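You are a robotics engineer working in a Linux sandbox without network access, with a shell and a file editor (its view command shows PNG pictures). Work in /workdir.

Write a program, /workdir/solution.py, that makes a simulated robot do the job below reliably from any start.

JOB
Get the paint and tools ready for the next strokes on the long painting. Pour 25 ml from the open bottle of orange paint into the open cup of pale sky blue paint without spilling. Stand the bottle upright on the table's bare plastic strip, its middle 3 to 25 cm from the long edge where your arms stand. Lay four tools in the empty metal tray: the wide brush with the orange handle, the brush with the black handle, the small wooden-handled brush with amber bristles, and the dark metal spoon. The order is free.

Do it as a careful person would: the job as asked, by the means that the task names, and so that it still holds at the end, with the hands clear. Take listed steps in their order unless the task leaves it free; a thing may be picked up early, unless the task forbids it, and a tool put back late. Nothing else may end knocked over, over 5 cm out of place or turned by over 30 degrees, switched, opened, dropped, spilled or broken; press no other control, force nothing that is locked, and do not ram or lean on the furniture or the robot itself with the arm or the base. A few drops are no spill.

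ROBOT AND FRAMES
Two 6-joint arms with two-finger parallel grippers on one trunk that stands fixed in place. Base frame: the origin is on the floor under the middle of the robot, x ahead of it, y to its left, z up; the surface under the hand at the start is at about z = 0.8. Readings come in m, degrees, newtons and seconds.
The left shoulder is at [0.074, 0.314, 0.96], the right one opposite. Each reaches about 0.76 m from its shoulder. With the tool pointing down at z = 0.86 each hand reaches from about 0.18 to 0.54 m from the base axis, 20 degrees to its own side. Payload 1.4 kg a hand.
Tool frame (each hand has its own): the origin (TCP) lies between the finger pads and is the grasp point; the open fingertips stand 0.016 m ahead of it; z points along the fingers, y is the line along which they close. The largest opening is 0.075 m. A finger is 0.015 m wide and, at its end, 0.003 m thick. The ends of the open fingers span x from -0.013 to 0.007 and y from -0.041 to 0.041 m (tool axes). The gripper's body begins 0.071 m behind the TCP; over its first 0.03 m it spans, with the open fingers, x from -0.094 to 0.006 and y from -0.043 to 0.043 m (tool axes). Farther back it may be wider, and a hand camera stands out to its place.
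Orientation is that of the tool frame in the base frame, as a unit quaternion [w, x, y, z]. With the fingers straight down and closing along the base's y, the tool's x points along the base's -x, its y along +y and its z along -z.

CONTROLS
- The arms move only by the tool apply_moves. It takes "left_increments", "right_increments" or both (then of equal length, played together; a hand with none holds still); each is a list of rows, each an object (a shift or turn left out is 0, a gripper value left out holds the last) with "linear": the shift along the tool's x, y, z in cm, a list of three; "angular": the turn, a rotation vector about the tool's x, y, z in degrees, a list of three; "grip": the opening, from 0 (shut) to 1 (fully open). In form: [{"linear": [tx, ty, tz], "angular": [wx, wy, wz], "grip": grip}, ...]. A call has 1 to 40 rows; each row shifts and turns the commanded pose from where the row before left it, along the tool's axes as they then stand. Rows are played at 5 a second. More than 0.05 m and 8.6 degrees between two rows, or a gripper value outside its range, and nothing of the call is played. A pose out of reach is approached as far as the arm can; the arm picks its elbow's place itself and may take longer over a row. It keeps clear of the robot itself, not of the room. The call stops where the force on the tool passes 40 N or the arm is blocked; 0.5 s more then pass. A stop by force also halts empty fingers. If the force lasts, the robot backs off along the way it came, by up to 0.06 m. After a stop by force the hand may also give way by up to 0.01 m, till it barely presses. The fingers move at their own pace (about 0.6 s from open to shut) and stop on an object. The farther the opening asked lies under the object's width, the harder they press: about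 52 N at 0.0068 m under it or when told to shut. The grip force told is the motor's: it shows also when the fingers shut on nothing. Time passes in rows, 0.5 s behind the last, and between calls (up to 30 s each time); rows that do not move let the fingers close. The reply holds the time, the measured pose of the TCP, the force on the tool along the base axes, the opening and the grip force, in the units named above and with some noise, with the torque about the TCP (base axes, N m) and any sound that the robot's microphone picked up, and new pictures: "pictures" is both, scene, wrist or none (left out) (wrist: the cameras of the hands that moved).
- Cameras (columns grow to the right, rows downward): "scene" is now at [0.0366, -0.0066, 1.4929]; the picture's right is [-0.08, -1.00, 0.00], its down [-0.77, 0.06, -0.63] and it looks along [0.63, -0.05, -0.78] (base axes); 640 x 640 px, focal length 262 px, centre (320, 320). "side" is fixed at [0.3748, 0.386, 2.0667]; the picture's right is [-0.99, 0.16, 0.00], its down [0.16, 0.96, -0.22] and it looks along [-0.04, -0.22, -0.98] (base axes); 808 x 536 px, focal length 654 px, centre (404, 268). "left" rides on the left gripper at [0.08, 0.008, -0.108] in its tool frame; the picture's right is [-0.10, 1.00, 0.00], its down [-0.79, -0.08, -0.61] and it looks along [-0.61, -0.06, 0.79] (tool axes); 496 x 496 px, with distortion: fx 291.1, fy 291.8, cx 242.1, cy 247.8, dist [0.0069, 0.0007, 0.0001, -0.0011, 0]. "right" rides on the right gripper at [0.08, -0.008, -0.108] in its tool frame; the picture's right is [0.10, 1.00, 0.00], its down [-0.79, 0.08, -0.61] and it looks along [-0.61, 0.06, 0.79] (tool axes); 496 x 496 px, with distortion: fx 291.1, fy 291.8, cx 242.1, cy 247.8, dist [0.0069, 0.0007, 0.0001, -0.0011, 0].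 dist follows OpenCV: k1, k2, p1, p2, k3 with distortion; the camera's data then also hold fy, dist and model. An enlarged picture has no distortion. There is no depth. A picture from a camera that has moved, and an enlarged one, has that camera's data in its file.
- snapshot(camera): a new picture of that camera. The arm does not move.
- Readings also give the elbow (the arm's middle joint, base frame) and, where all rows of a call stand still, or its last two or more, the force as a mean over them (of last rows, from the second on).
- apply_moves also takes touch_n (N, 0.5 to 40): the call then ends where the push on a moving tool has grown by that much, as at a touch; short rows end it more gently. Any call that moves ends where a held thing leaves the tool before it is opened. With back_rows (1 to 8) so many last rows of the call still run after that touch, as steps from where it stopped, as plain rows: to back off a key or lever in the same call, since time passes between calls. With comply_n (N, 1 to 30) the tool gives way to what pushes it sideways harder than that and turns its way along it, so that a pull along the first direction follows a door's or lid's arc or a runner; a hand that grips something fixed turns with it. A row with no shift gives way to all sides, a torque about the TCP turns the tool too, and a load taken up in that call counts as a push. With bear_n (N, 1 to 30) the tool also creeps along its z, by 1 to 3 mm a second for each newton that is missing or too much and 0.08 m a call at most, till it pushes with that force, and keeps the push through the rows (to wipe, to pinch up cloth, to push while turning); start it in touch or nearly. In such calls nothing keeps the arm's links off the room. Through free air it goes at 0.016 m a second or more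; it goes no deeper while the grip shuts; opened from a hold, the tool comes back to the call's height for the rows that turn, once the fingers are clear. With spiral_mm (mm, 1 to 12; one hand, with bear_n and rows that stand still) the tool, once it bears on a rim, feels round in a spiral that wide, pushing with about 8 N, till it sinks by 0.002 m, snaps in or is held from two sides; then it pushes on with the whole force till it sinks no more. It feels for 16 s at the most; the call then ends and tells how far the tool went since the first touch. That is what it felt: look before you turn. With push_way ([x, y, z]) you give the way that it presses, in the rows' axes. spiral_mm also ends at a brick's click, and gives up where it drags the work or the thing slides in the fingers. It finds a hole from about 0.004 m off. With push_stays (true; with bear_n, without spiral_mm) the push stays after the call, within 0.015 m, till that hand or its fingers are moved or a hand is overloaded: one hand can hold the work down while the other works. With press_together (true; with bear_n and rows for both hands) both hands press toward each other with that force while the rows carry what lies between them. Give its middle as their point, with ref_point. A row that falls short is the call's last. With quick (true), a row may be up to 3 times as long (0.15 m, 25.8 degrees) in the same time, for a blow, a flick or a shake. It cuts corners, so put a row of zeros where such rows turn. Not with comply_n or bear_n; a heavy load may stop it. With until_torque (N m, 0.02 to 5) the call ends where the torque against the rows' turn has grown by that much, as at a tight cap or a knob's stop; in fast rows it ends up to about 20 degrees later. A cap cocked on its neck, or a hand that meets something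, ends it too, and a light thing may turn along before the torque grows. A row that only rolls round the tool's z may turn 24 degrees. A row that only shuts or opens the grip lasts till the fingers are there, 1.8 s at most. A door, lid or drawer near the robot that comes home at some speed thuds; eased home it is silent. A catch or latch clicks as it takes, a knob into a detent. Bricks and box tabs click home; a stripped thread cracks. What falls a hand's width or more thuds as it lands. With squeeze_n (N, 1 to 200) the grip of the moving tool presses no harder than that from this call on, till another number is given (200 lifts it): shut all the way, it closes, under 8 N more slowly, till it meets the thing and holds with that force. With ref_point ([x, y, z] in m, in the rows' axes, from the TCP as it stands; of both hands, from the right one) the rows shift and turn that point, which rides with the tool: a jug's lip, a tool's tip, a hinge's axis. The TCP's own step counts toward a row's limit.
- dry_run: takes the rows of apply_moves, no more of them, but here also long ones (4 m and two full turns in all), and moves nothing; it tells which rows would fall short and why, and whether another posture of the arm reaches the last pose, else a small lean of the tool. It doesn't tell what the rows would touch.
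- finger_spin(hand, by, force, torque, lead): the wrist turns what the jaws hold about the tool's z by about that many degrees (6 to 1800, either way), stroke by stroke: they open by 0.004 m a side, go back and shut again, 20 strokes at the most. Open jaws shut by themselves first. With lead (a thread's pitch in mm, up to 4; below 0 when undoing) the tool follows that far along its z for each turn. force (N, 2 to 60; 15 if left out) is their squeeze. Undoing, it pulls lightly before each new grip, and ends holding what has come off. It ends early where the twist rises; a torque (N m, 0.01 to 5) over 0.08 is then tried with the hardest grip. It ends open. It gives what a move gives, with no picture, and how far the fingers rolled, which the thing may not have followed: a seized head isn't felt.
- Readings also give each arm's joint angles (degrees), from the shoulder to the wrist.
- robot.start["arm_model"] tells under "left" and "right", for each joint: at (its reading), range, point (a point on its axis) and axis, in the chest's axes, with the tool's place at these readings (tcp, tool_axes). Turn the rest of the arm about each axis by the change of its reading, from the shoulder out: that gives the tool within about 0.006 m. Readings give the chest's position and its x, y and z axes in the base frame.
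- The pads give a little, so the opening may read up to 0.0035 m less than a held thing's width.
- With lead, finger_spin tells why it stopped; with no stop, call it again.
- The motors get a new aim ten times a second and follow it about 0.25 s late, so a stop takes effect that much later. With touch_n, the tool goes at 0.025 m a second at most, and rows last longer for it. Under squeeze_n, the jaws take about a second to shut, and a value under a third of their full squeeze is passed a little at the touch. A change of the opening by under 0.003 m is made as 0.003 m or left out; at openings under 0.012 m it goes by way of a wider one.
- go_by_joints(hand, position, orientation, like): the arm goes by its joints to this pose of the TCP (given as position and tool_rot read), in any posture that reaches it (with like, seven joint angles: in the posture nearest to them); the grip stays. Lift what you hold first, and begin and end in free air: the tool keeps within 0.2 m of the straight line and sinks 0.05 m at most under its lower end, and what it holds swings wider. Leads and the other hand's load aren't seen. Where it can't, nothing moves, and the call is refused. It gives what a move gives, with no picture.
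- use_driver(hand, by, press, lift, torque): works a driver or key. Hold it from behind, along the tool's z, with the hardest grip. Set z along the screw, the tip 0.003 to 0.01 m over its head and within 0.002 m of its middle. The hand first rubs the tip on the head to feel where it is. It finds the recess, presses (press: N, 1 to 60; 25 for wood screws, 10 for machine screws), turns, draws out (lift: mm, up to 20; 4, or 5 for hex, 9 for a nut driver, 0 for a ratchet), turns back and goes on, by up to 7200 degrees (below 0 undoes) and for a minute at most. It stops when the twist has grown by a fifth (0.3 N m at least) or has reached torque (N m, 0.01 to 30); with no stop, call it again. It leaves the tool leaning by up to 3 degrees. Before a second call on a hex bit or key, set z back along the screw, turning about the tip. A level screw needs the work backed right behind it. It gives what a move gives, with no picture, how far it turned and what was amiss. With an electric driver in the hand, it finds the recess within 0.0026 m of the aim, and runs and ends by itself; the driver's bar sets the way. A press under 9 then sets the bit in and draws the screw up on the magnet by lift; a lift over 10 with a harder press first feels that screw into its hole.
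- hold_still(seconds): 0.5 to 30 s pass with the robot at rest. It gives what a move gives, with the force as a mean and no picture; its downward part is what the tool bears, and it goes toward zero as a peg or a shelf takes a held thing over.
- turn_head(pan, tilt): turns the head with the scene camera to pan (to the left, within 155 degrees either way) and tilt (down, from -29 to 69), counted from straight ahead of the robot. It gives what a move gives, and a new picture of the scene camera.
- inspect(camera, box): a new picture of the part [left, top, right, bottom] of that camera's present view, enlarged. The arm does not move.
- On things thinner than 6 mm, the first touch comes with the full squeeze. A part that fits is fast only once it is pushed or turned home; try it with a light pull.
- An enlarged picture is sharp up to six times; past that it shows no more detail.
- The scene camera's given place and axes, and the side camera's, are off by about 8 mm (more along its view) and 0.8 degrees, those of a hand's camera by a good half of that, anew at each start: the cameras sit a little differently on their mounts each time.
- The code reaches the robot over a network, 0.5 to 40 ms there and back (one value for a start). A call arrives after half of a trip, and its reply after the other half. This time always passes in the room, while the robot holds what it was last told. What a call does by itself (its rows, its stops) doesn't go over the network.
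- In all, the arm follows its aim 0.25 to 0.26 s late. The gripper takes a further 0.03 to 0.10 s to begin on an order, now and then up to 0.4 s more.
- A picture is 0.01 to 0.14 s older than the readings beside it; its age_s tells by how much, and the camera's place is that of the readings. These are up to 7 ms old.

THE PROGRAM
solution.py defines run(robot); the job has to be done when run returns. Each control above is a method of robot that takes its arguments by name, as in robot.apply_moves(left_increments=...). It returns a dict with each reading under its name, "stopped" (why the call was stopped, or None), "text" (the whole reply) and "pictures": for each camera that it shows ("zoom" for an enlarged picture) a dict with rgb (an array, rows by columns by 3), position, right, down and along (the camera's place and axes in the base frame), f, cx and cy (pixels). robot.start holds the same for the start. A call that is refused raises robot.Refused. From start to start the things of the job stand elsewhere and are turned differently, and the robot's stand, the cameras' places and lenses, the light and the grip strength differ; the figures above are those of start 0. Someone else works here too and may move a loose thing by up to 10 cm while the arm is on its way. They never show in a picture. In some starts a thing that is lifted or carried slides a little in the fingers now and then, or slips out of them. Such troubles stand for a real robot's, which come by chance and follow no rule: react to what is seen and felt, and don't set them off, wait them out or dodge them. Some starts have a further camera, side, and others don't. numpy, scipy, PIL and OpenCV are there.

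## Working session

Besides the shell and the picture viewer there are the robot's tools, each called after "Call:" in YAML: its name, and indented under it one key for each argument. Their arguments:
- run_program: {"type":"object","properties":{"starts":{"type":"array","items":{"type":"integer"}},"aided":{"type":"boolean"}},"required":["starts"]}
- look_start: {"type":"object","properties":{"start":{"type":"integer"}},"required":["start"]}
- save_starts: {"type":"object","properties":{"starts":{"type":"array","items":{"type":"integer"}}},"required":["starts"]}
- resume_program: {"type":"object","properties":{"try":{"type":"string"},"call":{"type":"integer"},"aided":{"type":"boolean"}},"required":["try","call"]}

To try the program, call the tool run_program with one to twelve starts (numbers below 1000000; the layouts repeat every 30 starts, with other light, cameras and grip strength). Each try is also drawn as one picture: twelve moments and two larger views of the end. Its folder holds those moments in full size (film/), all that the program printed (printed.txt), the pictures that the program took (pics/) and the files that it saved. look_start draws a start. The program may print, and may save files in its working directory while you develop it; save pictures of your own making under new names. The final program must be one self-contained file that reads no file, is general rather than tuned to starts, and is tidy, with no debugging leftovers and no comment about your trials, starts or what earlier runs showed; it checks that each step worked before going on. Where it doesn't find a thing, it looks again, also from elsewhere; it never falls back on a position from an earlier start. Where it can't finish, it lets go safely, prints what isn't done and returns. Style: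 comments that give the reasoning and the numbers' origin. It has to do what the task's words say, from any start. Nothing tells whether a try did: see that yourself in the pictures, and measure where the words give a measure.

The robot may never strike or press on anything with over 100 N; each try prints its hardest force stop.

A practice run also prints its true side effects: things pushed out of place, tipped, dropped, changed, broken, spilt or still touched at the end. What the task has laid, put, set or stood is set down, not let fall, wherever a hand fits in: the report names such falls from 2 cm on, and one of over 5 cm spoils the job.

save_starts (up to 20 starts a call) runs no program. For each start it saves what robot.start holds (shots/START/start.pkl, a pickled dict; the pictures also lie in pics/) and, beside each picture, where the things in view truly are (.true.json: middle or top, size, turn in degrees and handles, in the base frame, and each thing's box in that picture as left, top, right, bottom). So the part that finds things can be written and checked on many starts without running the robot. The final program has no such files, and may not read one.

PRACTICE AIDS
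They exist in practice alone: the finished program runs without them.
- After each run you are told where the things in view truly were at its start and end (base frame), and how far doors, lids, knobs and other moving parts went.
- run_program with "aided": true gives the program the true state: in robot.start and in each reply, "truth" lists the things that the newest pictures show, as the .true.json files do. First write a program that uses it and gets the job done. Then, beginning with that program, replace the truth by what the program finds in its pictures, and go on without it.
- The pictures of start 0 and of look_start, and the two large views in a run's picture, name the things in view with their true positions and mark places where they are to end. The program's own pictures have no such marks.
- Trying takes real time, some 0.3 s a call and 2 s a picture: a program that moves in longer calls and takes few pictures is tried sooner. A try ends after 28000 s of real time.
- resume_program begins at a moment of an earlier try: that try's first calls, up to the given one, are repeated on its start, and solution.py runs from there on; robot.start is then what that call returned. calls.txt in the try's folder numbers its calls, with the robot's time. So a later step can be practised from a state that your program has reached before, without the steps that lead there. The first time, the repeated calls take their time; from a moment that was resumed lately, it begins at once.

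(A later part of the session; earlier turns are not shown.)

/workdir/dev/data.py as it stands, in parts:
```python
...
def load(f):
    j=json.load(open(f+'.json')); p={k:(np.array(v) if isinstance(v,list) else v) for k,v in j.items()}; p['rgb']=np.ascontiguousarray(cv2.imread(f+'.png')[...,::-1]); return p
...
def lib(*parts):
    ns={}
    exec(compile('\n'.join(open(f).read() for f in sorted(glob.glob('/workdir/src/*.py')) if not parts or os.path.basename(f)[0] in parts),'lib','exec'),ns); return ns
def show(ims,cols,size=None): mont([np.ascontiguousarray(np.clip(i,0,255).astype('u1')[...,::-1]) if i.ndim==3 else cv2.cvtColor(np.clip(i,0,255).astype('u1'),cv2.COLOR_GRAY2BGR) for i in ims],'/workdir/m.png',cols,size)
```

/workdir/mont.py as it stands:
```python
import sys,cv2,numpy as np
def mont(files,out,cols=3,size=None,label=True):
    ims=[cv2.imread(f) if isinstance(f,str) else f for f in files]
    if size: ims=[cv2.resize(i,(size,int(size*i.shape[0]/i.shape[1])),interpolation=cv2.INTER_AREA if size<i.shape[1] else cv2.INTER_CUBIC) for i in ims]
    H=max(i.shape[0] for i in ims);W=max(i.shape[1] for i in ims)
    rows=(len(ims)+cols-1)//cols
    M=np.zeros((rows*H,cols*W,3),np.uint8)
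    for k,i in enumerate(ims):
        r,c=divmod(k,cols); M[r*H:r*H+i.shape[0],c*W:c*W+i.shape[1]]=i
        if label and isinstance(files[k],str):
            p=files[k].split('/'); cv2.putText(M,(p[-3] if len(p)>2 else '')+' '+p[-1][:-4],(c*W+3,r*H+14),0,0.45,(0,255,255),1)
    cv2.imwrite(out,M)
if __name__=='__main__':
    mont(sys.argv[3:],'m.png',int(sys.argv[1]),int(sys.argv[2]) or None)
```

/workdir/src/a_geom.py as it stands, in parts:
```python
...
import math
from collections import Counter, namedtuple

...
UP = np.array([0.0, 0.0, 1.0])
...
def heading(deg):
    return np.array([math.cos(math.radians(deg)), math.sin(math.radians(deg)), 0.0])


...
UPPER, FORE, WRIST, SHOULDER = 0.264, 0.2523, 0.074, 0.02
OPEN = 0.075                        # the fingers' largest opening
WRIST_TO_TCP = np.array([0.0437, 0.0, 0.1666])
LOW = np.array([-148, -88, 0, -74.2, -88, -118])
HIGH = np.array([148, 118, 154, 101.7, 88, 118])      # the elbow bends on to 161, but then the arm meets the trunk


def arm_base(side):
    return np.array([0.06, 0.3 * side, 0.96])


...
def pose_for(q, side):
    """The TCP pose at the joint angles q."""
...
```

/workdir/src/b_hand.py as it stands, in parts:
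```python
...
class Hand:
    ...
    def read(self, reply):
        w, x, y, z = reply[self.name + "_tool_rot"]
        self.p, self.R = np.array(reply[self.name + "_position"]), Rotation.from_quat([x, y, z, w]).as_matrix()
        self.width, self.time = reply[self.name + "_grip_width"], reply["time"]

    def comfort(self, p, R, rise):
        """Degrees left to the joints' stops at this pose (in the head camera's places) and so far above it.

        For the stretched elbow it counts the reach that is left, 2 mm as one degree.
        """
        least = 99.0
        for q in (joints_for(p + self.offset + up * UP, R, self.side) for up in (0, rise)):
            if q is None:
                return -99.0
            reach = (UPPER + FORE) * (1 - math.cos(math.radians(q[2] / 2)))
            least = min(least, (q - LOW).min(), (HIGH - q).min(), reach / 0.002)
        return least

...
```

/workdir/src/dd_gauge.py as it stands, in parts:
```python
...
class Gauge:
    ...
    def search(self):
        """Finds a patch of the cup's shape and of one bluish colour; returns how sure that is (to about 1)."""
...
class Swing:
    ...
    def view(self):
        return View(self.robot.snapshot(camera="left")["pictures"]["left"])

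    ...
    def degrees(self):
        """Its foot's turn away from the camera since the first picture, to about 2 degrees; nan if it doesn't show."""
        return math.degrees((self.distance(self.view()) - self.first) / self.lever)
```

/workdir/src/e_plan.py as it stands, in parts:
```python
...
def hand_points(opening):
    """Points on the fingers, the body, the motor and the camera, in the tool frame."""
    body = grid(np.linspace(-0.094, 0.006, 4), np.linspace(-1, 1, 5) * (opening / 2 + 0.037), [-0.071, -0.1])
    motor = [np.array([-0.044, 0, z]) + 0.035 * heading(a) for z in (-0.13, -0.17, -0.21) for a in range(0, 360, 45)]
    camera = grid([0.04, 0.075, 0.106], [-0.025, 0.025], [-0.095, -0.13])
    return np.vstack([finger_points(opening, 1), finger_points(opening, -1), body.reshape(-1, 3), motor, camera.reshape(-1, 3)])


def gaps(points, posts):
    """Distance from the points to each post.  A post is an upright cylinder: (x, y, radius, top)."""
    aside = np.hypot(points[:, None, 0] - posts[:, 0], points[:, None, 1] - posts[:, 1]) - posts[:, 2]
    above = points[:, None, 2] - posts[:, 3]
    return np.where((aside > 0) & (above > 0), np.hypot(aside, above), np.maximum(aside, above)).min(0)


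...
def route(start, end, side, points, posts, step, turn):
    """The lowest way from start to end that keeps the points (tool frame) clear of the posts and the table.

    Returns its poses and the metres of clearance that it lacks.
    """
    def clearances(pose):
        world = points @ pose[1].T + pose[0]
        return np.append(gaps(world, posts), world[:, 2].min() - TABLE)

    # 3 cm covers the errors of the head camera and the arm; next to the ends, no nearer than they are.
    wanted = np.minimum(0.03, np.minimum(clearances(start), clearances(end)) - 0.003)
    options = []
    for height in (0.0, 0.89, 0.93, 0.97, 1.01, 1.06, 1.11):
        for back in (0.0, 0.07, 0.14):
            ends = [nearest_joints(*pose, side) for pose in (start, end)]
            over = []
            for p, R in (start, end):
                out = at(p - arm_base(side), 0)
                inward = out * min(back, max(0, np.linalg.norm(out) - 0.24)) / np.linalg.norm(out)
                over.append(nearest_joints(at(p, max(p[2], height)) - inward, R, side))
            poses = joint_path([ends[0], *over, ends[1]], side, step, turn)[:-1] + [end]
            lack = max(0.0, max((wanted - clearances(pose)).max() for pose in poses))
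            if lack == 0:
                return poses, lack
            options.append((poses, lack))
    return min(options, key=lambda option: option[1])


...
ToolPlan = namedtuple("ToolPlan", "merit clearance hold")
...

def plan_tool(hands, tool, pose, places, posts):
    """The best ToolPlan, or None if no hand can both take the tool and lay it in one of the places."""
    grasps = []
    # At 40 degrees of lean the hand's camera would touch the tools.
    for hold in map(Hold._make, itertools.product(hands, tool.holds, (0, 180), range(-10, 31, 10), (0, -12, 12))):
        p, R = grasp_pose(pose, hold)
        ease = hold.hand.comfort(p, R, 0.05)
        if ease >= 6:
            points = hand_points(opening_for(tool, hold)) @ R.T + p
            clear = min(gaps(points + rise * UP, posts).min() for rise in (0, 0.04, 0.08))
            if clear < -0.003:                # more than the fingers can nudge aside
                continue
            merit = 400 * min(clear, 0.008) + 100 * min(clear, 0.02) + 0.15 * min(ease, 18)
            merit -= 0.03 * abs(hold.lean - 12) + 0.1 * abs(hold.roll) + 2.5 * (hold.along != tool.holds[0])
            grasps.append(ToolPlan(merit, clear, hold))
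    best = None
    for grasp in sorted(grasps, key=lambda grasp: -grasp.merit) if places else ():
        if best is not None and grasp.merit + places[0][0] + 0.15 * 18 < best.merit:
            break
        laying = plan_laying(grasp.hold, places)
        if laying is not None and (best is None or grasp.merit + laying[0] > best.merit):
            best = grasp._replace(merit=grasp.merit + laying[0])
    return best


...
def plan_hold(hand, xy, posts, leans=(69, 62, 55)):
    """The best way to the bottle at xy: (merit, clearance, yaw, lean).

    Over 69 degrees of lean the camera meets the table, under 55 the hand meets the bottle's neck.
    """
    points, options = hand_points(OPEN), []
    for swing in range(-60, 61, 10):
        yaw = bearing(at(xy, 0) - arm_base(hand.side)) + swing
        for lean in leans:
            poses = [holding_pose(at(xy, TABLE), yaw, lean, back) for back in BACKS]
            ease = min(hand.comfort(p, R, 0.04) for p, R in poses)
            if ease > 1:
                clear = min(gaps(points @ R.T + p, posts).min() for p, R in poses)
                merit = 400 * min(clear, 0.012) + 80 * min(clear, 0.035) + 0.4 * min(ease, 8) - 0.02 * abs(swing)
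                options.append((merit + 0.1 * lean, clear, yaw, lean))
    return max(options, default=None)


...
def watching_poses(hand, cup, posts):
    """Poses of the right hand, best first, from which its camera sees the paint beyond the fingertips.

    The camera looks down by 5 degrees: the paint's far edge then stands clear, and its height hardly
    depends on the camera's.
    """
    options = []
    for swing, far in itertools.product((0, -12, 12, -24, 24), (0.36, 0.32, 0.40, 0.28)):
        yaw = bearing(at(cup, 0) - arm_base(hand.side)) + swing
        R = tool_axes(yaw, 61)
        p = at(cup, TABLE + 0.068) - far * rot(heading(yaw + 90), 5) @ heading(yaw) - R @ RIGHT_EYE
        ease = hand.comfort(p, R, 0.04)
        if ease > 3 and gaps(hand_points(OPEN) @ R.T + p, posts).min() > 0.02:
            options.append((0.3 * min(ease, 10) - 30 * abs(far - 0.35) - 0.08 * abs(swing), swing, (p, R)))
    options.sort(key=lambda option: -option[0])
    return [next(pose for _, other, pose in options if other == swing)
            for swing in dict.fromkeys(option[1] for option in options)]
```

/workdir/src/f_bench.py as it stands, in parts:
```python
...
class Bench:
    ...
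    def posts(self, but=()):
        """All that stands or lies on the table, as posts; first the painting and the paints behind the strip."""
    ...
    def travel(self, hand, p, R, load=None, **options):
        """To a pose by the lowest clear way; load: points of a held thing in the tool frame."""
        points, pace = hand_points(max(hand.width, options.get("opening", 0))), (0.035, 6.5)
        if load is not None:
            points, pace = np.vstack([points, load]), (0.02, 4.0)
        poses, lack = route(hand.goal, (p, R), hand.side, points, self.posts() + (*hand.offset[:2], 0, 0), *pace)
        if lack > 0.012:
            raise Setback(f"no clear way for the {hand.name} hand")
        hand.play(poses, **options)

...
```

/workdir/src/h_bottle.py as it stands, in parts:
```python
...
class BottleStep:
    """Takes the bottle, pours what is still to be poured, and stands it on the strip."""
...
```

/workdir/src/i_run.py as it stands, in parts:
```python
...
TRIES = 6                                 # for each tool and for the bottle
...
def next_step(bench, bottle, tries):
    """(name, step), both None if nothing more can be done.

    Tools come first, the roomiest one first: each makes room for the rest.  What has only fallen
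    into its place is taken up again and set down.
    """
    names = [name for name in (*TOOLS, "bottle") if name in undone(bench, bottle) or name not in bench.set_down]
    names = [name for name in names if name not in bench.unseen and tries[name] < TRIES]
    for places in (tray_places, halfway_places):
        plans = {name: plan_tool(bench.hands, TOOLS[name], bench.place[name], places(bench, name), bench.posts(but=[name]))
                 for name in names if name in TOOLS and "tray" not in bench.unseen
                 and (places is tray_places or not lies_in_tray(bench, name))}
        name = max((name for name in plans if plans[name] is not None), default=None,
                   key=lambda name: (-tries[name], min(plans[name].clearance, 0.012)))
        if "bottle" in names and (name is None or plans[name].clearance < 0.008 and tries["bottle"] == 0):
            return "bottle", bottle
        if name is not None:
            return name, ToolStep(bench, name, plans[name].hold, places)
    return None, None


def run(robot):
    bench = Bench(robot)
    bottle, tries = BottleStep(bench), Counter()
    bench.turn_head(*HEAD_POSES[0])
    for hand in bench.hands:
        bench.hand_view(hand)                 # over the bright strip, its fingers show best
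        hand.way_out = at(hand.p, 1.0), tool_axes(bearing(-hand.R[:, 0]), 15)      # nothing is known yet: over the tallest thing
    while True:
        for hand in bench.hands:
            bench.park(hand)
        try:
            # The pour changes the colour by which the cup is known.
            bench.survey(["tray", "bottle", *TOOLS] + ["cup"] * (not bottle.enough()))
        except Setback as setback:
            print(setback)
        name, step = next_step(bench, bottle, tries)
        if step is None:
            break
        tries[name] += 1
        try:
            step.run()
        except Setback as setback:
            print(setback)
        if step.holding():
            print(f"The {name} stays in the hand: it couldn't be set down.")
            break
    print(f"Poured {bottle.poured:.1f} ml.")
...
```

```bash
cd /workdir; cat > /tmp/sf.py <<'E'
from data import *
import re
L=lib('a'); globals().update({k:v for k,v in L.items() if k not in('log','__builtins__')})
D=[json.loads(l) for l in open('runs/028_start0/self.jsonl')]
OK=[];B=[]
for d in D:
    m=re.search(r'fall short: row ([\d, ]+)',d['text']); bad=[int(x)-1 for x in m[1].replace(',',' ').split()] if m else []
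    Q=np.array(d['q'])*([1]*6 if d['s']==1 else [-1,1,1,1,-1,-1])
    first=min(bad,default=len(Q)); OK+=list(Q[3:max(first-1,3)])
    if bad:
        if 'body' not in d['text']: print(d['text'][:200],Q[first].round()); continue
        B.append(Q[first])
OK=np.array(OK);B=np.array(B)
np.savez('/tmp/self.npz',OK=OK,B=B)
def parts(q):
    e=heading(q[0]); sh,el=np.radians(q[1:3]); p,R=pose_for(q,1)
    E=arm_base(1)+(SHOULDER+UPPER*math.sin(sh))*e+UPPER*math.cos(sh)*UP
    W=E+FORE*(math.sin(sh+el)*e+math.cos(sh+el)*UP)
    return E,W,p-R@WRIST_TO_TCP
for q in B[np.argsort(B[:,0])][::3]: print(q.round(),*[x.round(3) for x in parts(q)])
im=np.full((800,1000,3),255,'u1')
for Q,c in((OK,(0,160,0)),(B,(255,0,0))):
    for q in Q: cv2.circle(im,(int(500+q[0]*4),int(800-(q[2]-110)*15)),2,c,-1)
im2=np.full((800,1000,3),255,'u1')
for Q,c in((OK,(0,160,0)),(B,(255,0,0))):
    for q in Q: cv2.circle(im2,(int(500+q[0]*4),int(400-(q[1])*10)),2,c,-1)
show([im,im2],2,800)
E
./py /tmp/sf.py
```

```text
[ -86.  -36.  135.   94.   59. -106.] [0.051 0.433 1.175] [0.068 0.185 1.132] [0.067 0.203 1.06 ]
[-69.  16. 124. -19.  44. -23.] [0.094 0.214 1.214] [0.153 0.063 1.02 ] [0.176 0.004 0.982]
[-63.  19. 107.  42.   5. -21.] [0.11  0.204 1.209] [0.204 0.023 1.06 ] [0.211 0.009 0.988]
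[-62.   5. 128.   8.  54. -45.] [0.08  0.262 1.223] [0.166 0.1   1.05 ] [0.188 0.059 0.992]
[-60.  -6. 141. -11.  41. -24.] [0.056 0.306 1.223] [0.147 0.152 1.045] [0.178 0.099 1.004]
[-57.  -9. 151. -31.  19.  -7.] [0.048 0.319 1.221] [0.133 0.187 1.023] [0.171 0.129 0.997]
[-55. -51. 133.  70.  47. -53.] [-0.047  0.452  1.125] [0.096 0.248 1.162] [0.117 0.219 1.097]
[-51. -70. 157.  31.  21. -11.] [-0.082  0.478  1.051] [0.075 0.281 1.062] [0.116 0.23  1.027]
[-47. -11. 158. -34.   7.  -3.] [0.038 0.324 1.219] [0.133 0.221 1.009] [0.179 0.17  0.98 ]
[ -45.  -32.  141.   87.   55. -108.] [-0.025  0.386  1.183] [0.143 0.216 1.103] [0.13  0.229 1.032]
[-45. -64. 157.  39.  52. -35.] [-0.095  0.453  1.075] [0.084 0.276 1.061] [0.123 0.237 1.011]
[-42. -55. 142.  45.  32. -26.] [-0.085  0.432  1.112] [0.101 0.262 1.123] [0.141 0.225 1.073]
[-39. -53. 151.  41.  31. -30.] [-0.09   0.42   1.117] [0.106 0.264 1.086] [0.144 0.233 1.031]
[-37. -55. 149.  34.   6.  -5.] [-0.097  0.417  1.112] [0.105 0.266 1.096] [0.152 0.232 1.05 ]
[-35. -64. 147.  42.  38. -23.] [-0.118  0.425  1.076] [0.087 0.281 1.108] [0.137 0.246 1.066]
[-33. -43. 149.  58.  54. -70.] [-0.073  0.387  1.154] [0.13  0.254 1.085] [0.147 0.243 1.014]
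[-29.  -4. 136.  48.  -0.  48.] [0.062 0.299 1.223] [0.224 0.207 1.053] [0.225 0.207 0.979]
[-28.  -4. 128.  59.   0.   5.] [0.062 0.299 1.223] [0.246 0.202 1.081] [0.243 0.204 1.007]
[-23. -53. 150.  50.  38. -44.] [-0.116  0.375  1.118] [0.114 0.277 1.086] [0.151 0.261 1.024]
[ -21.  -19.  142.   68.   70. -101.] [-0.003  0.324  1.209] [0.194 0.248 1.072] [0.182 0.253 0.999]
[-17. -53. 144.  36.   9.  -7.] [-0.123  0.355  1.119] [0.119 0.282 1.113] [0.175 0.265 1.069]
[-15. -47. 145.  37.  15. -14.] [-0.108  0.345  1.139] [0.134 0.28  1.107] [0.185 0.266 1.056]
[-14. -44. 156.  21.  50. -35.] [-0.099  0.34   1.149] [0.129 0.283 1.057] [0.182 0.269 1.008]
[-11. -39. 137.  71.  15. -54.] [-0.083  0.329  1.165] [0.162 0.279 1.128] [0.175 0.277 1.055]
[ -9. -66. 155.  44.  35. -27.] [-0.158  0.335  1.068] [0.091 0.295 1.074] [0.145 0.286 1.024]
[ -9. -22. 127.  63.   1.  -5.] [-0.019  0.312  1.204] [0.223 0.275 1.141] [0.238 0.273 1.069]
[ -6. -39. 143.  63.  21. -56.] [-0.087  0.315  1.164] [0.158 0.29  1.106] [0.175 0.288 1.034]
[ -2. -65. 152.  36.   2.  -1.] [-0.16   0.307  1.07 ] [0.092 0.299 1.085] [0.154 0.297 1.044]
[ -1. -69. 155.  40.  21. -14.] [-0.167  0.304  1.053] [0.084 0.3   1.074] [0.145 0.298 1.032]
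[  1. -60. 146.  37.  23. -15.] [-0.148  0.298  1.093] [0.104 0.3   1.109] [0.165 0.301 1.069]
[  4. -48. 141.  42.  23. -21.] [-0.116  0.286  1.136] [0.135 0.306 1.122] [0.187 0.31  1.07 ]
[  6. -54. 145.  38.  -7.   5.] [-0.132  0.279  1.116] [0.119 0.307 1.112] [0.176 0.313 1.065]
[  9. -61. 152.  37.  18. -13.] [-0.149  0.267  1.087] [0.1   0.306 1.082] [0.158 0.316 1.036]
[ 12. -37. 137.  82. -46.  93.] [-0.076  0.27   1.171] [0.167 0.323 1.127] [0.164 0.323 1.053]
[ 14. -47. 141.  40.  16. -15.] [-0.109  0.259  1.139] [0.135 0.318 1.123] [0.187 0.331 1.072]
[ 17. -57. 157.  33. -17.  15.] [-0.133  0.24   1.103] [0.105 0.314 1.062] [0.157 0.33  1.012]
[ 21. -59. 139.  74. -54.  59.] [-0.132  0.225  1.096] [0.099 0.315 1.139] [0.129 0.327 1.072]
[ 23. -56. 141.  56. -26.  29.] [-0.122  0.224  1.109] [0.11  0.321 1.128] [0.152 0.338 1.07 ]
[ 24. -57. 153.  35.   9.  -8.] [-0.125  0.218  1.102] [0.105 0.32  1.079] [0.156 0.343 1.031]
[ 26. -63. 151.  38.   2.  -1.] [-0.134  0.204  1.078] [0.092 0.316 1.087] [0.147 0.343 1.044]
[ 28.  -5. 131.  56.   3.  57.] [0.057 0.298 1.223] [0.237 0.393 1.074] [0.235 0.392 1.   ]
[ 31. -16. 143.  45.  -9.  47.] [0.015 0.273 1.214] [0.188 0.377 1.062] [0.197 0.383 0.989]
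[ 33. -57. 156.  28.   3.  -3.] [-0.108  0.189  1.104] [0.1   0.326 1.063] [0.149 0.358 1.018]
[ 39. -14. 143.  43.  -3.  22.] [0.025 0.272 1.216] [0.177 0.395 1.057] [0.186 0.401 0.984]
[ 45. -58. 137.  56. -27.  24.] [-0.085  0.156  1.099] [0.09  0.33  1.148] [0.128 0.367 1.096]
[ 48. -43. 146.  84. -64.  99.] [-0.047  0.182  1.154] [0.118 0.364 1.094] [0.111 0.356 1.021]
[ 71. -44. 146.  78. -48.  90.] [0.007 0.146 1.151] [0.087 0.38  1.099] [0.087 0.38  1.025]
```

View /workdir/m.png

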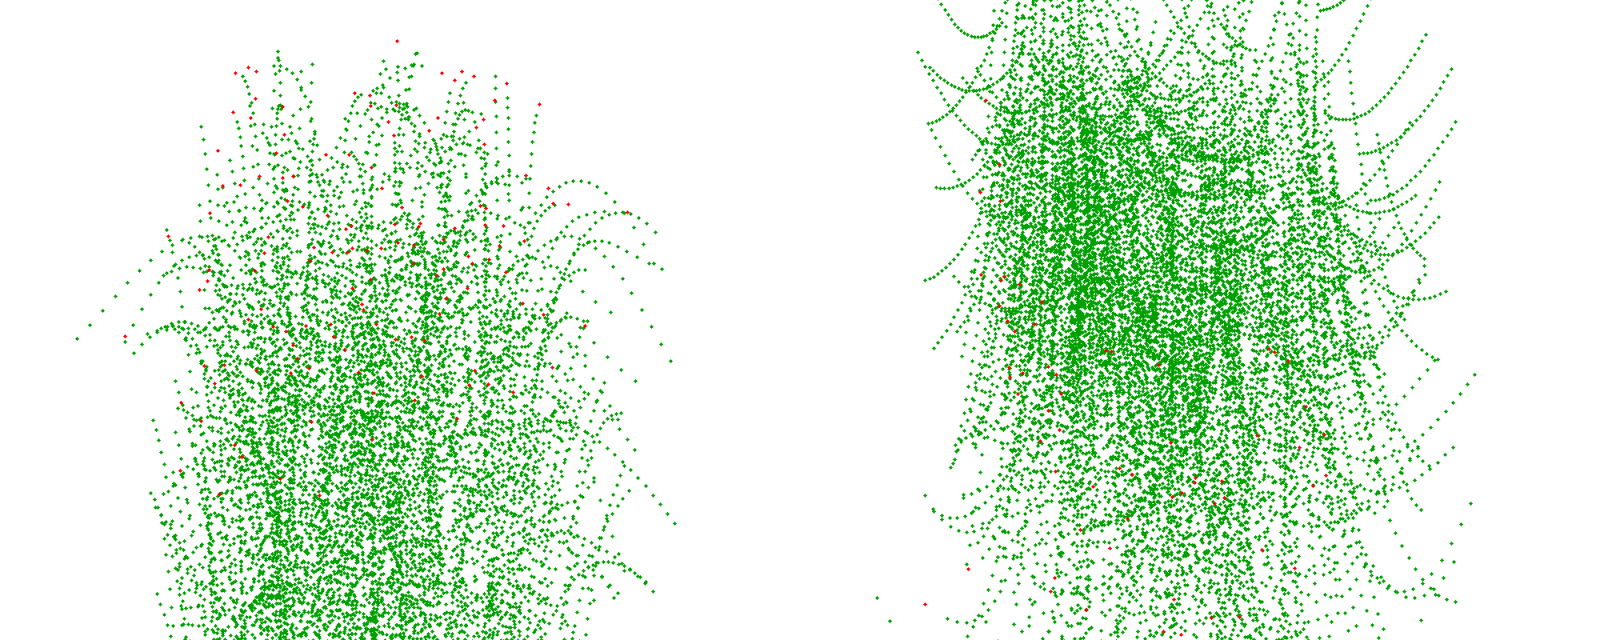

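```bash
cd /workdir; cat > /tmp/sf2.py <<'E'
from data import *
L=lib('a','e'); globals().update({k:v for k,v in L.items() if k not in('log','__builtins__')})
Z=np.load('/tmp/self.npz'); OK,B=Z['OK'],np.vstack([Z['B'],[41,-22,148,5,-43,30],[-56,-10,144,-10,50,-30]])
HP=hand_points(OPEN); post=np.array([[0.06,0.3,0,0.96]])
def feats(q):
    e=heading(q[0]); sh,el=np.radians(q[1:3]); p,R=pose_for(q,1)
    E=arm_base(1)+(SHOULDER+UPPER*math.sin(sh))*e+UPPER*math.cos(sh)*UP
    W=E+FORE*(math.sin(sh+el)*e+math.cos(sh+el)*UP); K=p-R@WRIST_TO_TCP
    return [gaps(HP@R.T+p,post)[0],np.linalg.norm(W-arm_base(1)),np.linalg.norm(K-arm_base(1)),W[0],W[1],K[0],K[1],np.hypot(*(K-arm_base(1))[:2]),K[2]]
FO=np.array([feats(q) for q in OK]); FB=np.array([feats(q) for q in B]); print(FB[-2:])
ims=[]
for (a,b),(sa,oa,sb,ob) in {(0,2):(3000,0,3000,0),(3,4):(2000,0,1500,0.1),(7,8):(3000,0,2500,-0.9),(1,2):(3000,0,3000,0)}.items():
    im=np.full((800,900,3),255,'u1')
    for F,c,r in((FO,(0,160,0),1),(FB,(255,0,0),3)):
        for f in F: cv2.circle(im,(int((f[a]+oa*0)*sa),int(800-(f[b]+ob)*sb)),r,c,-1)
    ims.append(im)
show(ims,2,750)
E
./py /tmp/sf2.py
```

```text
Traceback (most recent call last):
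  File "/tmp/sf2.py", line 4, in <module>
    HP=hand_points(OPEN); post=np.array([[0.06,0.3,0,0.96]])
  File "lib", line 119, in hand_points
NameError: name 'grid' is not defined
```

View /workdir/m.png

```text
The path /workdir/m.png does not exist. Please provide a valid path.
```

```bash
cd /workdir; sed -i "s/L=lib('a','e')/L=lib()/" /tmp/sf2.py; ./py /tmp/sf2.py
```

```text
[[0.1361 0.1581 0.1873 0.1545 0.3822 0.1967 0.4188 0.1811 1.0079]
 [0.175  0.1772 0.2213 0.147  0.171  0.1813 0.1201 0.217  1.0033]]
```

View /workdir/m.png

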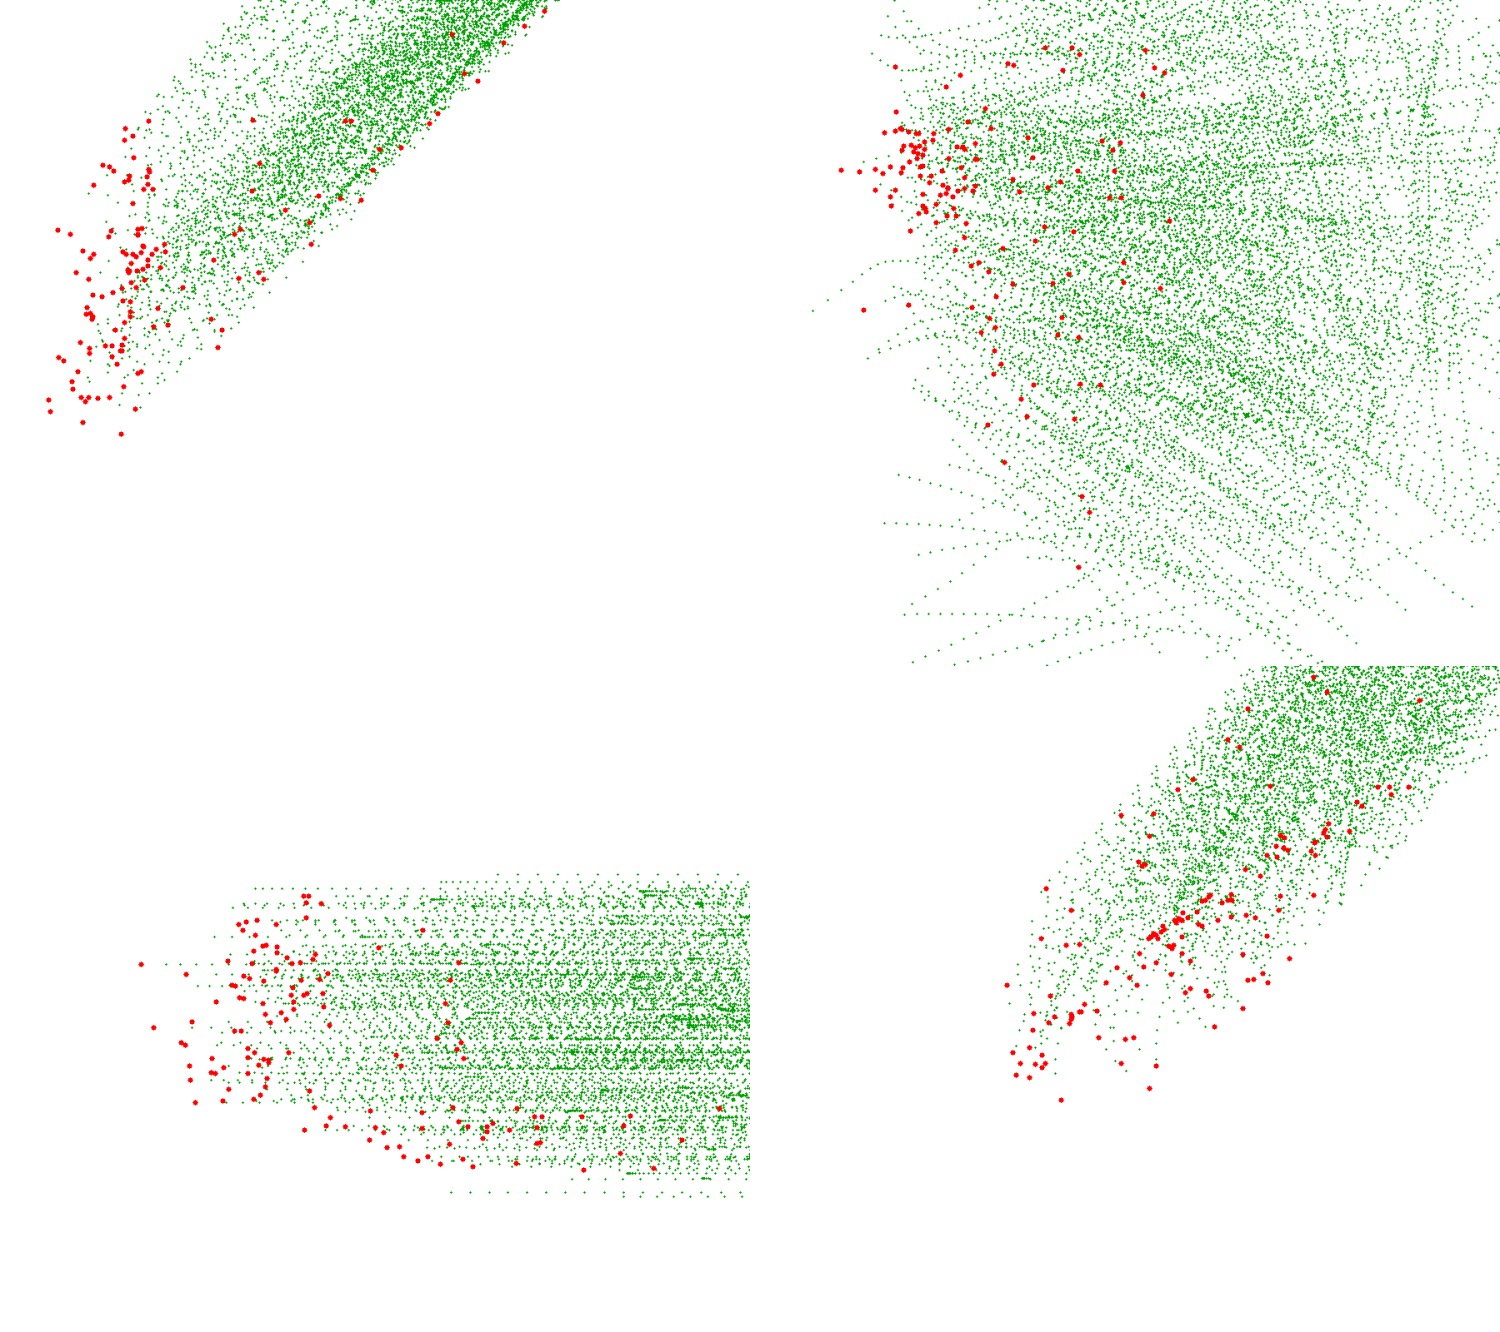

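```bash
cd /workdir; cat > /tmp/sf3.py <<'E'
exec(open('/tmp/sf2.py').read().split("FO=")[0])
def pts(q):
    p,R=pose_for(q,1); return HP@R.T+p
FB=np.array([feats(q) for q in B]); G=B[FB[:,0]>0.07]
PO=np.array([pts(q) for q in OK[::2]]); PB=np.array([pts(q) for q in G])
for q,P in zip(G,PB): 
    p,R=pose_for(q,1); print(q.round(),p.round(3),'lean %.0f'%np.degrees(np.arccos(-R[2,2])),'cam',(p+R@[0.09,0,-0.11]).round(3))
def dist(P,X,Z):
    a,b=P[...,0]-X,P[...,2]-Z
    return np.where((a>0)&(b>0),np.hypot(a,b),np.maximum(a,b)).min(-1)
best=[]
for X in np.arange(0.1,0.3,0.01):
    for Z in np.arange(0.8,1.0,0.01):
        b=dist(PB,X,Z); o=dist(PO,X,Z); t=np.percentile(b,85); best.append(((o<t).mean(),X,Z,t))
print(np.array(sorted(best)[:8]))
E
./py /tmp/sf3.py
```

```text
[-60.  -0. 140.  -3.  63. -43.] [0.317 0.124 0.882] lean 71 cam [0.186 0.099 0.833]
[-61.   5. 133.   1.  59. -45.] [0.321 0.088 0.873] lean 67 cam [0.186 0.071 0.833]
[-47.  -6. 137.  23. -10.  19.] [0.221 0.105 0.823] lean 28 cam [0.173 0.227 0.879]
[ 39. -19. 149.   1. -31.  24.] [0.316 0.419 0.872] lean 56 cam [0.175 0.416 0.859]
[-68.   6. 130. -17.  45. -21.] [ 0.3   -0.015  0.909] lean 70 cam [0.174 0.03  0.862]
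[ -2. -20. 145.  47. -26.  71.] [0.218 0.259 0.824] lean 27 cam [0.183 0.385 0.881]
[-62.  15. 108.  52.   6. -51.] [0.18  0.035 0.832] lean 7 cam [0.079 0.055 0.93 ]
[ 13. -43. 157.  21. -53.  39.] [0.265 0.228 0.887] lean 65 cam [0.175 0.332 0.852]
[ -67.   27.   97.   80.   64. -117.] [0.297 0.084 0.877] lean 67 cam [0.185 0.007 0.838]
[ 28.  -5. 131.  56.   3.  57.] [0.187 0.419 0.837] lean 4 cam [0.116 0.46  0.953]
[-47. -34. 154.  11.  35. -26.] [0.278 0.183 0.88 ] lean 57 cam [0.138 0.194 0.863]
[-63.   2. 139. -16.  52. -29.] [0.314 0.066 0.886] lean 69 cam [0.18  0.079 0.841]
[-58.  -1. 131.  12.  51. -45.] [0.317 0.099 0.883] lean 60 cam [0.177 0.085 0.859]
[ -49.    2.  125.   65.   57. -105.] [0.277 0.225 0.872] lean 57 cam [0.184 0.119 0.855]
[ -1. -42. 160.  -0.   4.  -2.] [0.318 0.307 0.886] lean 62 cam [0.179 0.297 0.859]
[-56.   4. 122.  48.  61. -84.] [0.306 0.156 0.881] lean 61 cam [0.186 0.085 0.855]
[-62.   5. 128.   8.  54. -45.] [0.316 0.067 0.877] lean 63 cam [0.177 0.058 0.848]
[-63.  19. 107.  42.   5. -21.] [0.207 0.013 0.816] lean 13 cam [0.122 0.086 0.903]
[-52.  -1. 126.  61.  61. -97.] [0.286 0.216 0.885] lean 61 cam [0.182 0.122 0.859]
[-47. -11. 158. -34.   7.  -3.] [0.285 0.083 0.877] lean 68 cam [0.18  0.169 0.835]
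[ -45.   -7.  132.   74.   69. -111.] [0.267 0.293 0.909] lean 70 cam [0.185 0.187 0.861]
[ 31. -16. 143.  45.  -9.  47.] [0.189 0.385 0.817] lean 12 cam [0.083 0.416 0.906]
[-29.  -4. 136.  48.  -0.  48.] [0.215 0.249 0.813] lean 0 cam [0.195 0.337 0.922]
[-50. -15. 148.  -5.  41. -27.] [0.313 0.146 0.883] lean 63 cam [0.174 0.151 0.854]
[-44. -14. 149.   3.  54. -42.] [0.315 0.216 0.87 ] lean 64 cam [0.185 0.169 0.838]
[-55.  -7. 148. -14.  50. -30.] [0.314 0.132 0.876] lean 67 cam [0.178 0.13  0.836]
[-74.  55.  42.  77.  58. -83.] [ 0.308 -0.152  0.878] lean 58 cam [ 0.17  -0.181  0.86 ]
[-69.  16. 124. -19.  44. -23.] [ 0.306 -0.044  0.88 ] lean 68 cam [0.179 0.003 0.837]
[-60.  -6. 141. -11.  41. -24.] [0.307 0.068 0.894] lean 65 cam [0.174 0.1   0.858]
[ 30. -31. 155.   6. -41.  29.] [0.309 0.334 0.879] lean 61 cam [0.176 0.379 0.854]
[-57.  -9. 151. -31.  19.  -7.] [0.285 0.044 0.9  ] lean 70 cam [0.178 0.124 0.852]
[-14. -44. 156.  21.  50. -35.] [0.277 0.36  0.896] lean 64 cam [0.177 0.264 0.863]
[ 33. -11. 141.  45.  -5.  44.] [0.183 0.398 0.813] lean 8 cam [0.081 0.418 0.91 ]
[-43.  -9. 138.  48.  64. -86.] [0.284 0.269 0.879] lean 64 cam [0.186 0.171 0.845]
[-45. -19. 155.  -8.  56. -33.] [0.313 0.222 0.883] lean 70 cam [0.185 0.184 0.837]
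[ 19. -29. 157.  -8.   8.  -5.] [0.31  0.41  0.873] lean 59 cam [0.188 0.342 0.852]
[-59.  -7. 146. -13.  57. -31.] [0.313 0.121 0.896] lean 71 cam [0.181 0.116 0.846]
[ 41. -22. 148.   5. -43.  30.] [0.32  0.397 0.89 ] lean 61 cam [0.182 0.42  0.863]
[-56. -10. 144. -10.  50. -30.] [0.321 0.116 0.903] lean 69 cam [0.186 0.114 0.858]
[[ 0.0059  0.18    0.84    0.0013]
 [ 0.0059  0.19    0.85   -0.0087]
 [ 0.0059  0.2     0.86   -0.0187]
 [ 0.0059  0.21    0.87   -0.0287]
 [ 0.0059  0.22    0.88   -0.0387]
 [ 0.0059  0.23    0.89   -0.0487]
 [ 0.0059  0.24    0.9    -0.0587]
 [ 0.0059  0.25    0.91   -0.0687]]
```

```bash
cd /workdir; python3 - <<'E'
s=open('src/a_geom.py').read()
s=s.replace('''HIGH = np.array([148, 118, 154, 101.7, 88, 118])      # the elbow bends on to 161, but then the arm meets the trunk
''','''HIGH = np.array([148, 118, 158, 101.7, 88, 118])
''')
open('src/a_geom.py','w').write(s)
s=open('src/b_hand.py').read()
s=s.replace('''        For the stretched elbow it counts the reach that is left, 2 mm as one degree.
        """
        least = 99.0
''','''        It also counts the reach that is left and the room to the robot's body, 2 mm as one degree.
        """
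        least = gaps(HAND @ R.T + p + self.offset, BODY).min() / 0.002
''')
open('src/b_hand.py','w').write(s)
s=open('src/e_plan.py').read()
s=s.replace('''def gaps(points, posts):''','''HAND = hand_points(OPEN)
# As posts, where dry_run finds them: the arms' bases, and the plate under them with its straight front edge.
BODY = np.array([(0.06, 0.3, 0.065, 0.96), (0.06, -0.3, 0.065, 0.96), (0.18 - 50, 0, 50, 0.845)])


def gaps(points, posts):''')
s=s.replace("points, options = hand_points(OPEN), []","options = []").replace("clear = min(gaps(points @ R.T + p, posts).min() for p, R in poses)\n                merit = 400","clear = min(gaps(HAND @ R.T + p, posts).min() for p, R in poses)\n                merit = 400")
s=s.replace("gaps(hand_points(OPEN) @ R.T + p, posts)","gaps(HAND @ R.T + p, posts)")
s=s.replace('''def plan_tool(hands, tool, pose, places, posts):
    """The best ToolPlan, or None if no hand can both take the tool and lay it in one of the places."""
''','''def plan_tool(hands, tool, pose, places, posts, tried):
    """The best ToolPlan, or None if no hand can both take the tool and lay it in one of the places.

    After two tries it turns to other holds, which also give the hand's camera another view.
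    """
''')
s=s.replace('''            grasps.append(ToolPlan(merit, clear, hold))''','''            merit -= 2 * sum(old.hand is hold.hand and old.flip == hold.flip and abs(old.lean - hold.lean) < 20 for old in tried[1:])
            grasps.append(ToolPlan(merit, clear, hold))''')
open('src/e_plan.py','w').write(s)
s=open('src/f_bench.py').read()
s=s.replace('''        poses, lack = route(hand.goal, (p, R), hand.side, points, self.posts() + (*hand.offset[:2], 0, 0), *pace)
''','''        posts = np.vstack([self.posts() + (*hand.offset[:2], 0, 0), BODY])
        poses, lack = route(hand.goal, (p, R), hand.side, points, posts, *pace)
''')
open('src/f_bench.py','w').write(s)
s=open('src/i_run.py').read()
s=s.replace('''and tries[name] < TRIES]''','''and len(tries[name]) < TRIES]''')
s=s.replace('''places(bench, name), bench.posts(but=[name]))
''','''places(bench, name),
                                 bench.posts(but=[name]), [step.hold for step in tries[name]])
''')
s=s.replace("(-tries[name], min","(-len(tries[name]), min").replace('and tries["bottle"] == 0)','and not tries["bottle"])')
s=s.replace("BottleStep(bench), Counter()","BottleStep(bench), defaultdict(list)").replace("tries[name] += 1","tries[name].append(step)")
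open('src/i_run.py','w').write(s)
s=open('src/a_geom.py').read().replace("import Counter, namedtuple","import defaultdict, namedtuple"); open('src/a_geom.py','w').write(s)
E
cat /tmp/p3.py; cat > /tmp/sf4.py <<'E'
from data import *
L=lib(); globals().update({k:v for k,v in L.items() if k not in('log','__builtins__')})
Z=np.load('/tmp/self.npz'); OK,B=Z['OK'],Z['B']
def room(q):
    p,R=pose_for(q,1); return gaps(HAND@R.T+p,BODY).min()
rb=np.array([room(q) for q in B]); ro=np.array([room(q) for q in OK]); print(np.sort(rb)[-25:]*1000,(ro<0).mean(),(ro<0.006).mean(),(ro<0.012).mean())
for q,r in zip(B,rb):
    if r>0.006: print(q.round(),r,pose_for(q,1)[0])
E
./py /tmp/sf4.py
```

```text
from data import *
from tab import T
import time
globals().update(lib())
K={'wide brush':'wide','black brush':'black','small brush':'small','spoon':'spoon'}
b=Bench.__new__(Bench); b.unseen=[]; rng=np.random.default_rng(int(sys.argv[1])); sig=float(sys.argv[2])
b.hands=b.left,b.right=Hand.__new__(Hand),Hand.__new__(Hand); b.left.side=1; b.right.side=-1
class B: 
    stood=False
    def enough(s): return s.stood
for s in range(30):
    for h in b.hands: h.offset=at(rng.normal(size=2)*sig+[sig,0],0)
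    b.set_down=set()
    t={k:T[s][1].get(n) for k,n in NAME.items()}; xy=lambda k:np.array(t[k]['centre'][:2])
    b.place={n:np.array([*xy(k),t[k]['yaw']+180*(k=='spoon')]) for n,k in K.items() if t[k]}
    b.place.update(tray=np.array([*xy('tray'),t['tray']['yaw']]),bottle=xy('bottle'),cup=xy('cup'))
    if t['cap']: b.place['cap']=xy('cap')
    if len(sys.argv)>3: b.place['tray']=b.place['tray']+[0,float(sys.argv[3]),0]; b.place.pop('small brush',0); b.unseen=['small brush']
    b.edge=t['strip']['top'][0]-0.145; bo=B(); out='%2d'%s; t0=time.process_time(); tr=Counter()
    while True:
        n,st=next_step(b,bo,tr)
        if n is None: break
        tr[n]+=1; L=b.left
        if n=='bottle':
            m,c,yaw,lean=plan_hold(L,b.place['bottle'],b.posts(['bottle'])); e=min(L.comfort(*holding_pose(at(b.place['bottle'],TABLE),yaw,lean,k),0.04) for k in BACKS); del b.place['bottle']
            W=watching_poses(b.right,b.place['cup'],b.posts()); sp=plan_stand(L,b.edge,lambda x:1,b.posts(),lean); b.put_down('bottle',sp[0]); bo.stood=True
            out+=' B c%.0f l%d e%.0f %s w%d %.2f|'%(c*1e3,lean,e,plan_pour(L,b.place['cup'],lean,b.posts(['bottle'])) is not None,len(W),sp[0][0]-b.edge)
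        else:
            h=st.hold; c=gaps(hand_points(opening_for(TOOLS[n],h))@grasp_pose(b.place[n],h)[1].T+grasp_pose(b.place[n],h)[0],b.posts([n])).min(); l=plan_laying(h,st.places(b,n)); b.put_down(n,l[1])
            out+=' %s%s c%.0f%s%s%s%s|'%(n[:2],'LR'[h.hand.side<0],c*1e3,' r%d'%h.roll if h.roll else '',' R%d'%l[2].roll if l[2].roll else '',' ALT' if h.along!=TOOLS[n].holds[0] else '',' RELAY' if st.places is halfway_places else '')
    print(out,undone(b,bo),'%.0fs'%(time.process_time()-t0))
[-3.4175 -3.1634 -2.6711 -2.5484 -2.3661 -2.3583 -1.0098 -0.8215 -0.7594 -0.4122 -0.0374  0.0782  0.7221  0.9813  1.1372  4.0053  4.137   5.1914  5.8761  7.2003  7.746  10.2044 10.8893 31.188
 40.9968] 0.017891286533733952 0.03428025129745971 0.057566238732586726
[-32. -48. 133.  48.  10. -10.] 0.01088926354191301 [0.2571 0.2032 0.9606]
[ 18. -14. 128.  66.  -0. -18.] 0.007746017076134315 [0.1995 0.3312 0.8725]
[-34. -49. 132.  53.  29. -27.] 0.01020444935396611 [0.2614 0.2399 0.9699]
[ -9. -22. 127.  63.   1.  -5.] 0.007200338442909904 [0.2306 0.2735 0.8967]
[-25. -19. 122.  75.   0.  -1.] 0.040996758146824686 [0.1915 0.2378 0.9095]
[-37. -26. 123.  71.  -1.   5.] 0.031187966241297604 [0.189  0.2018 0.921 ]
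```

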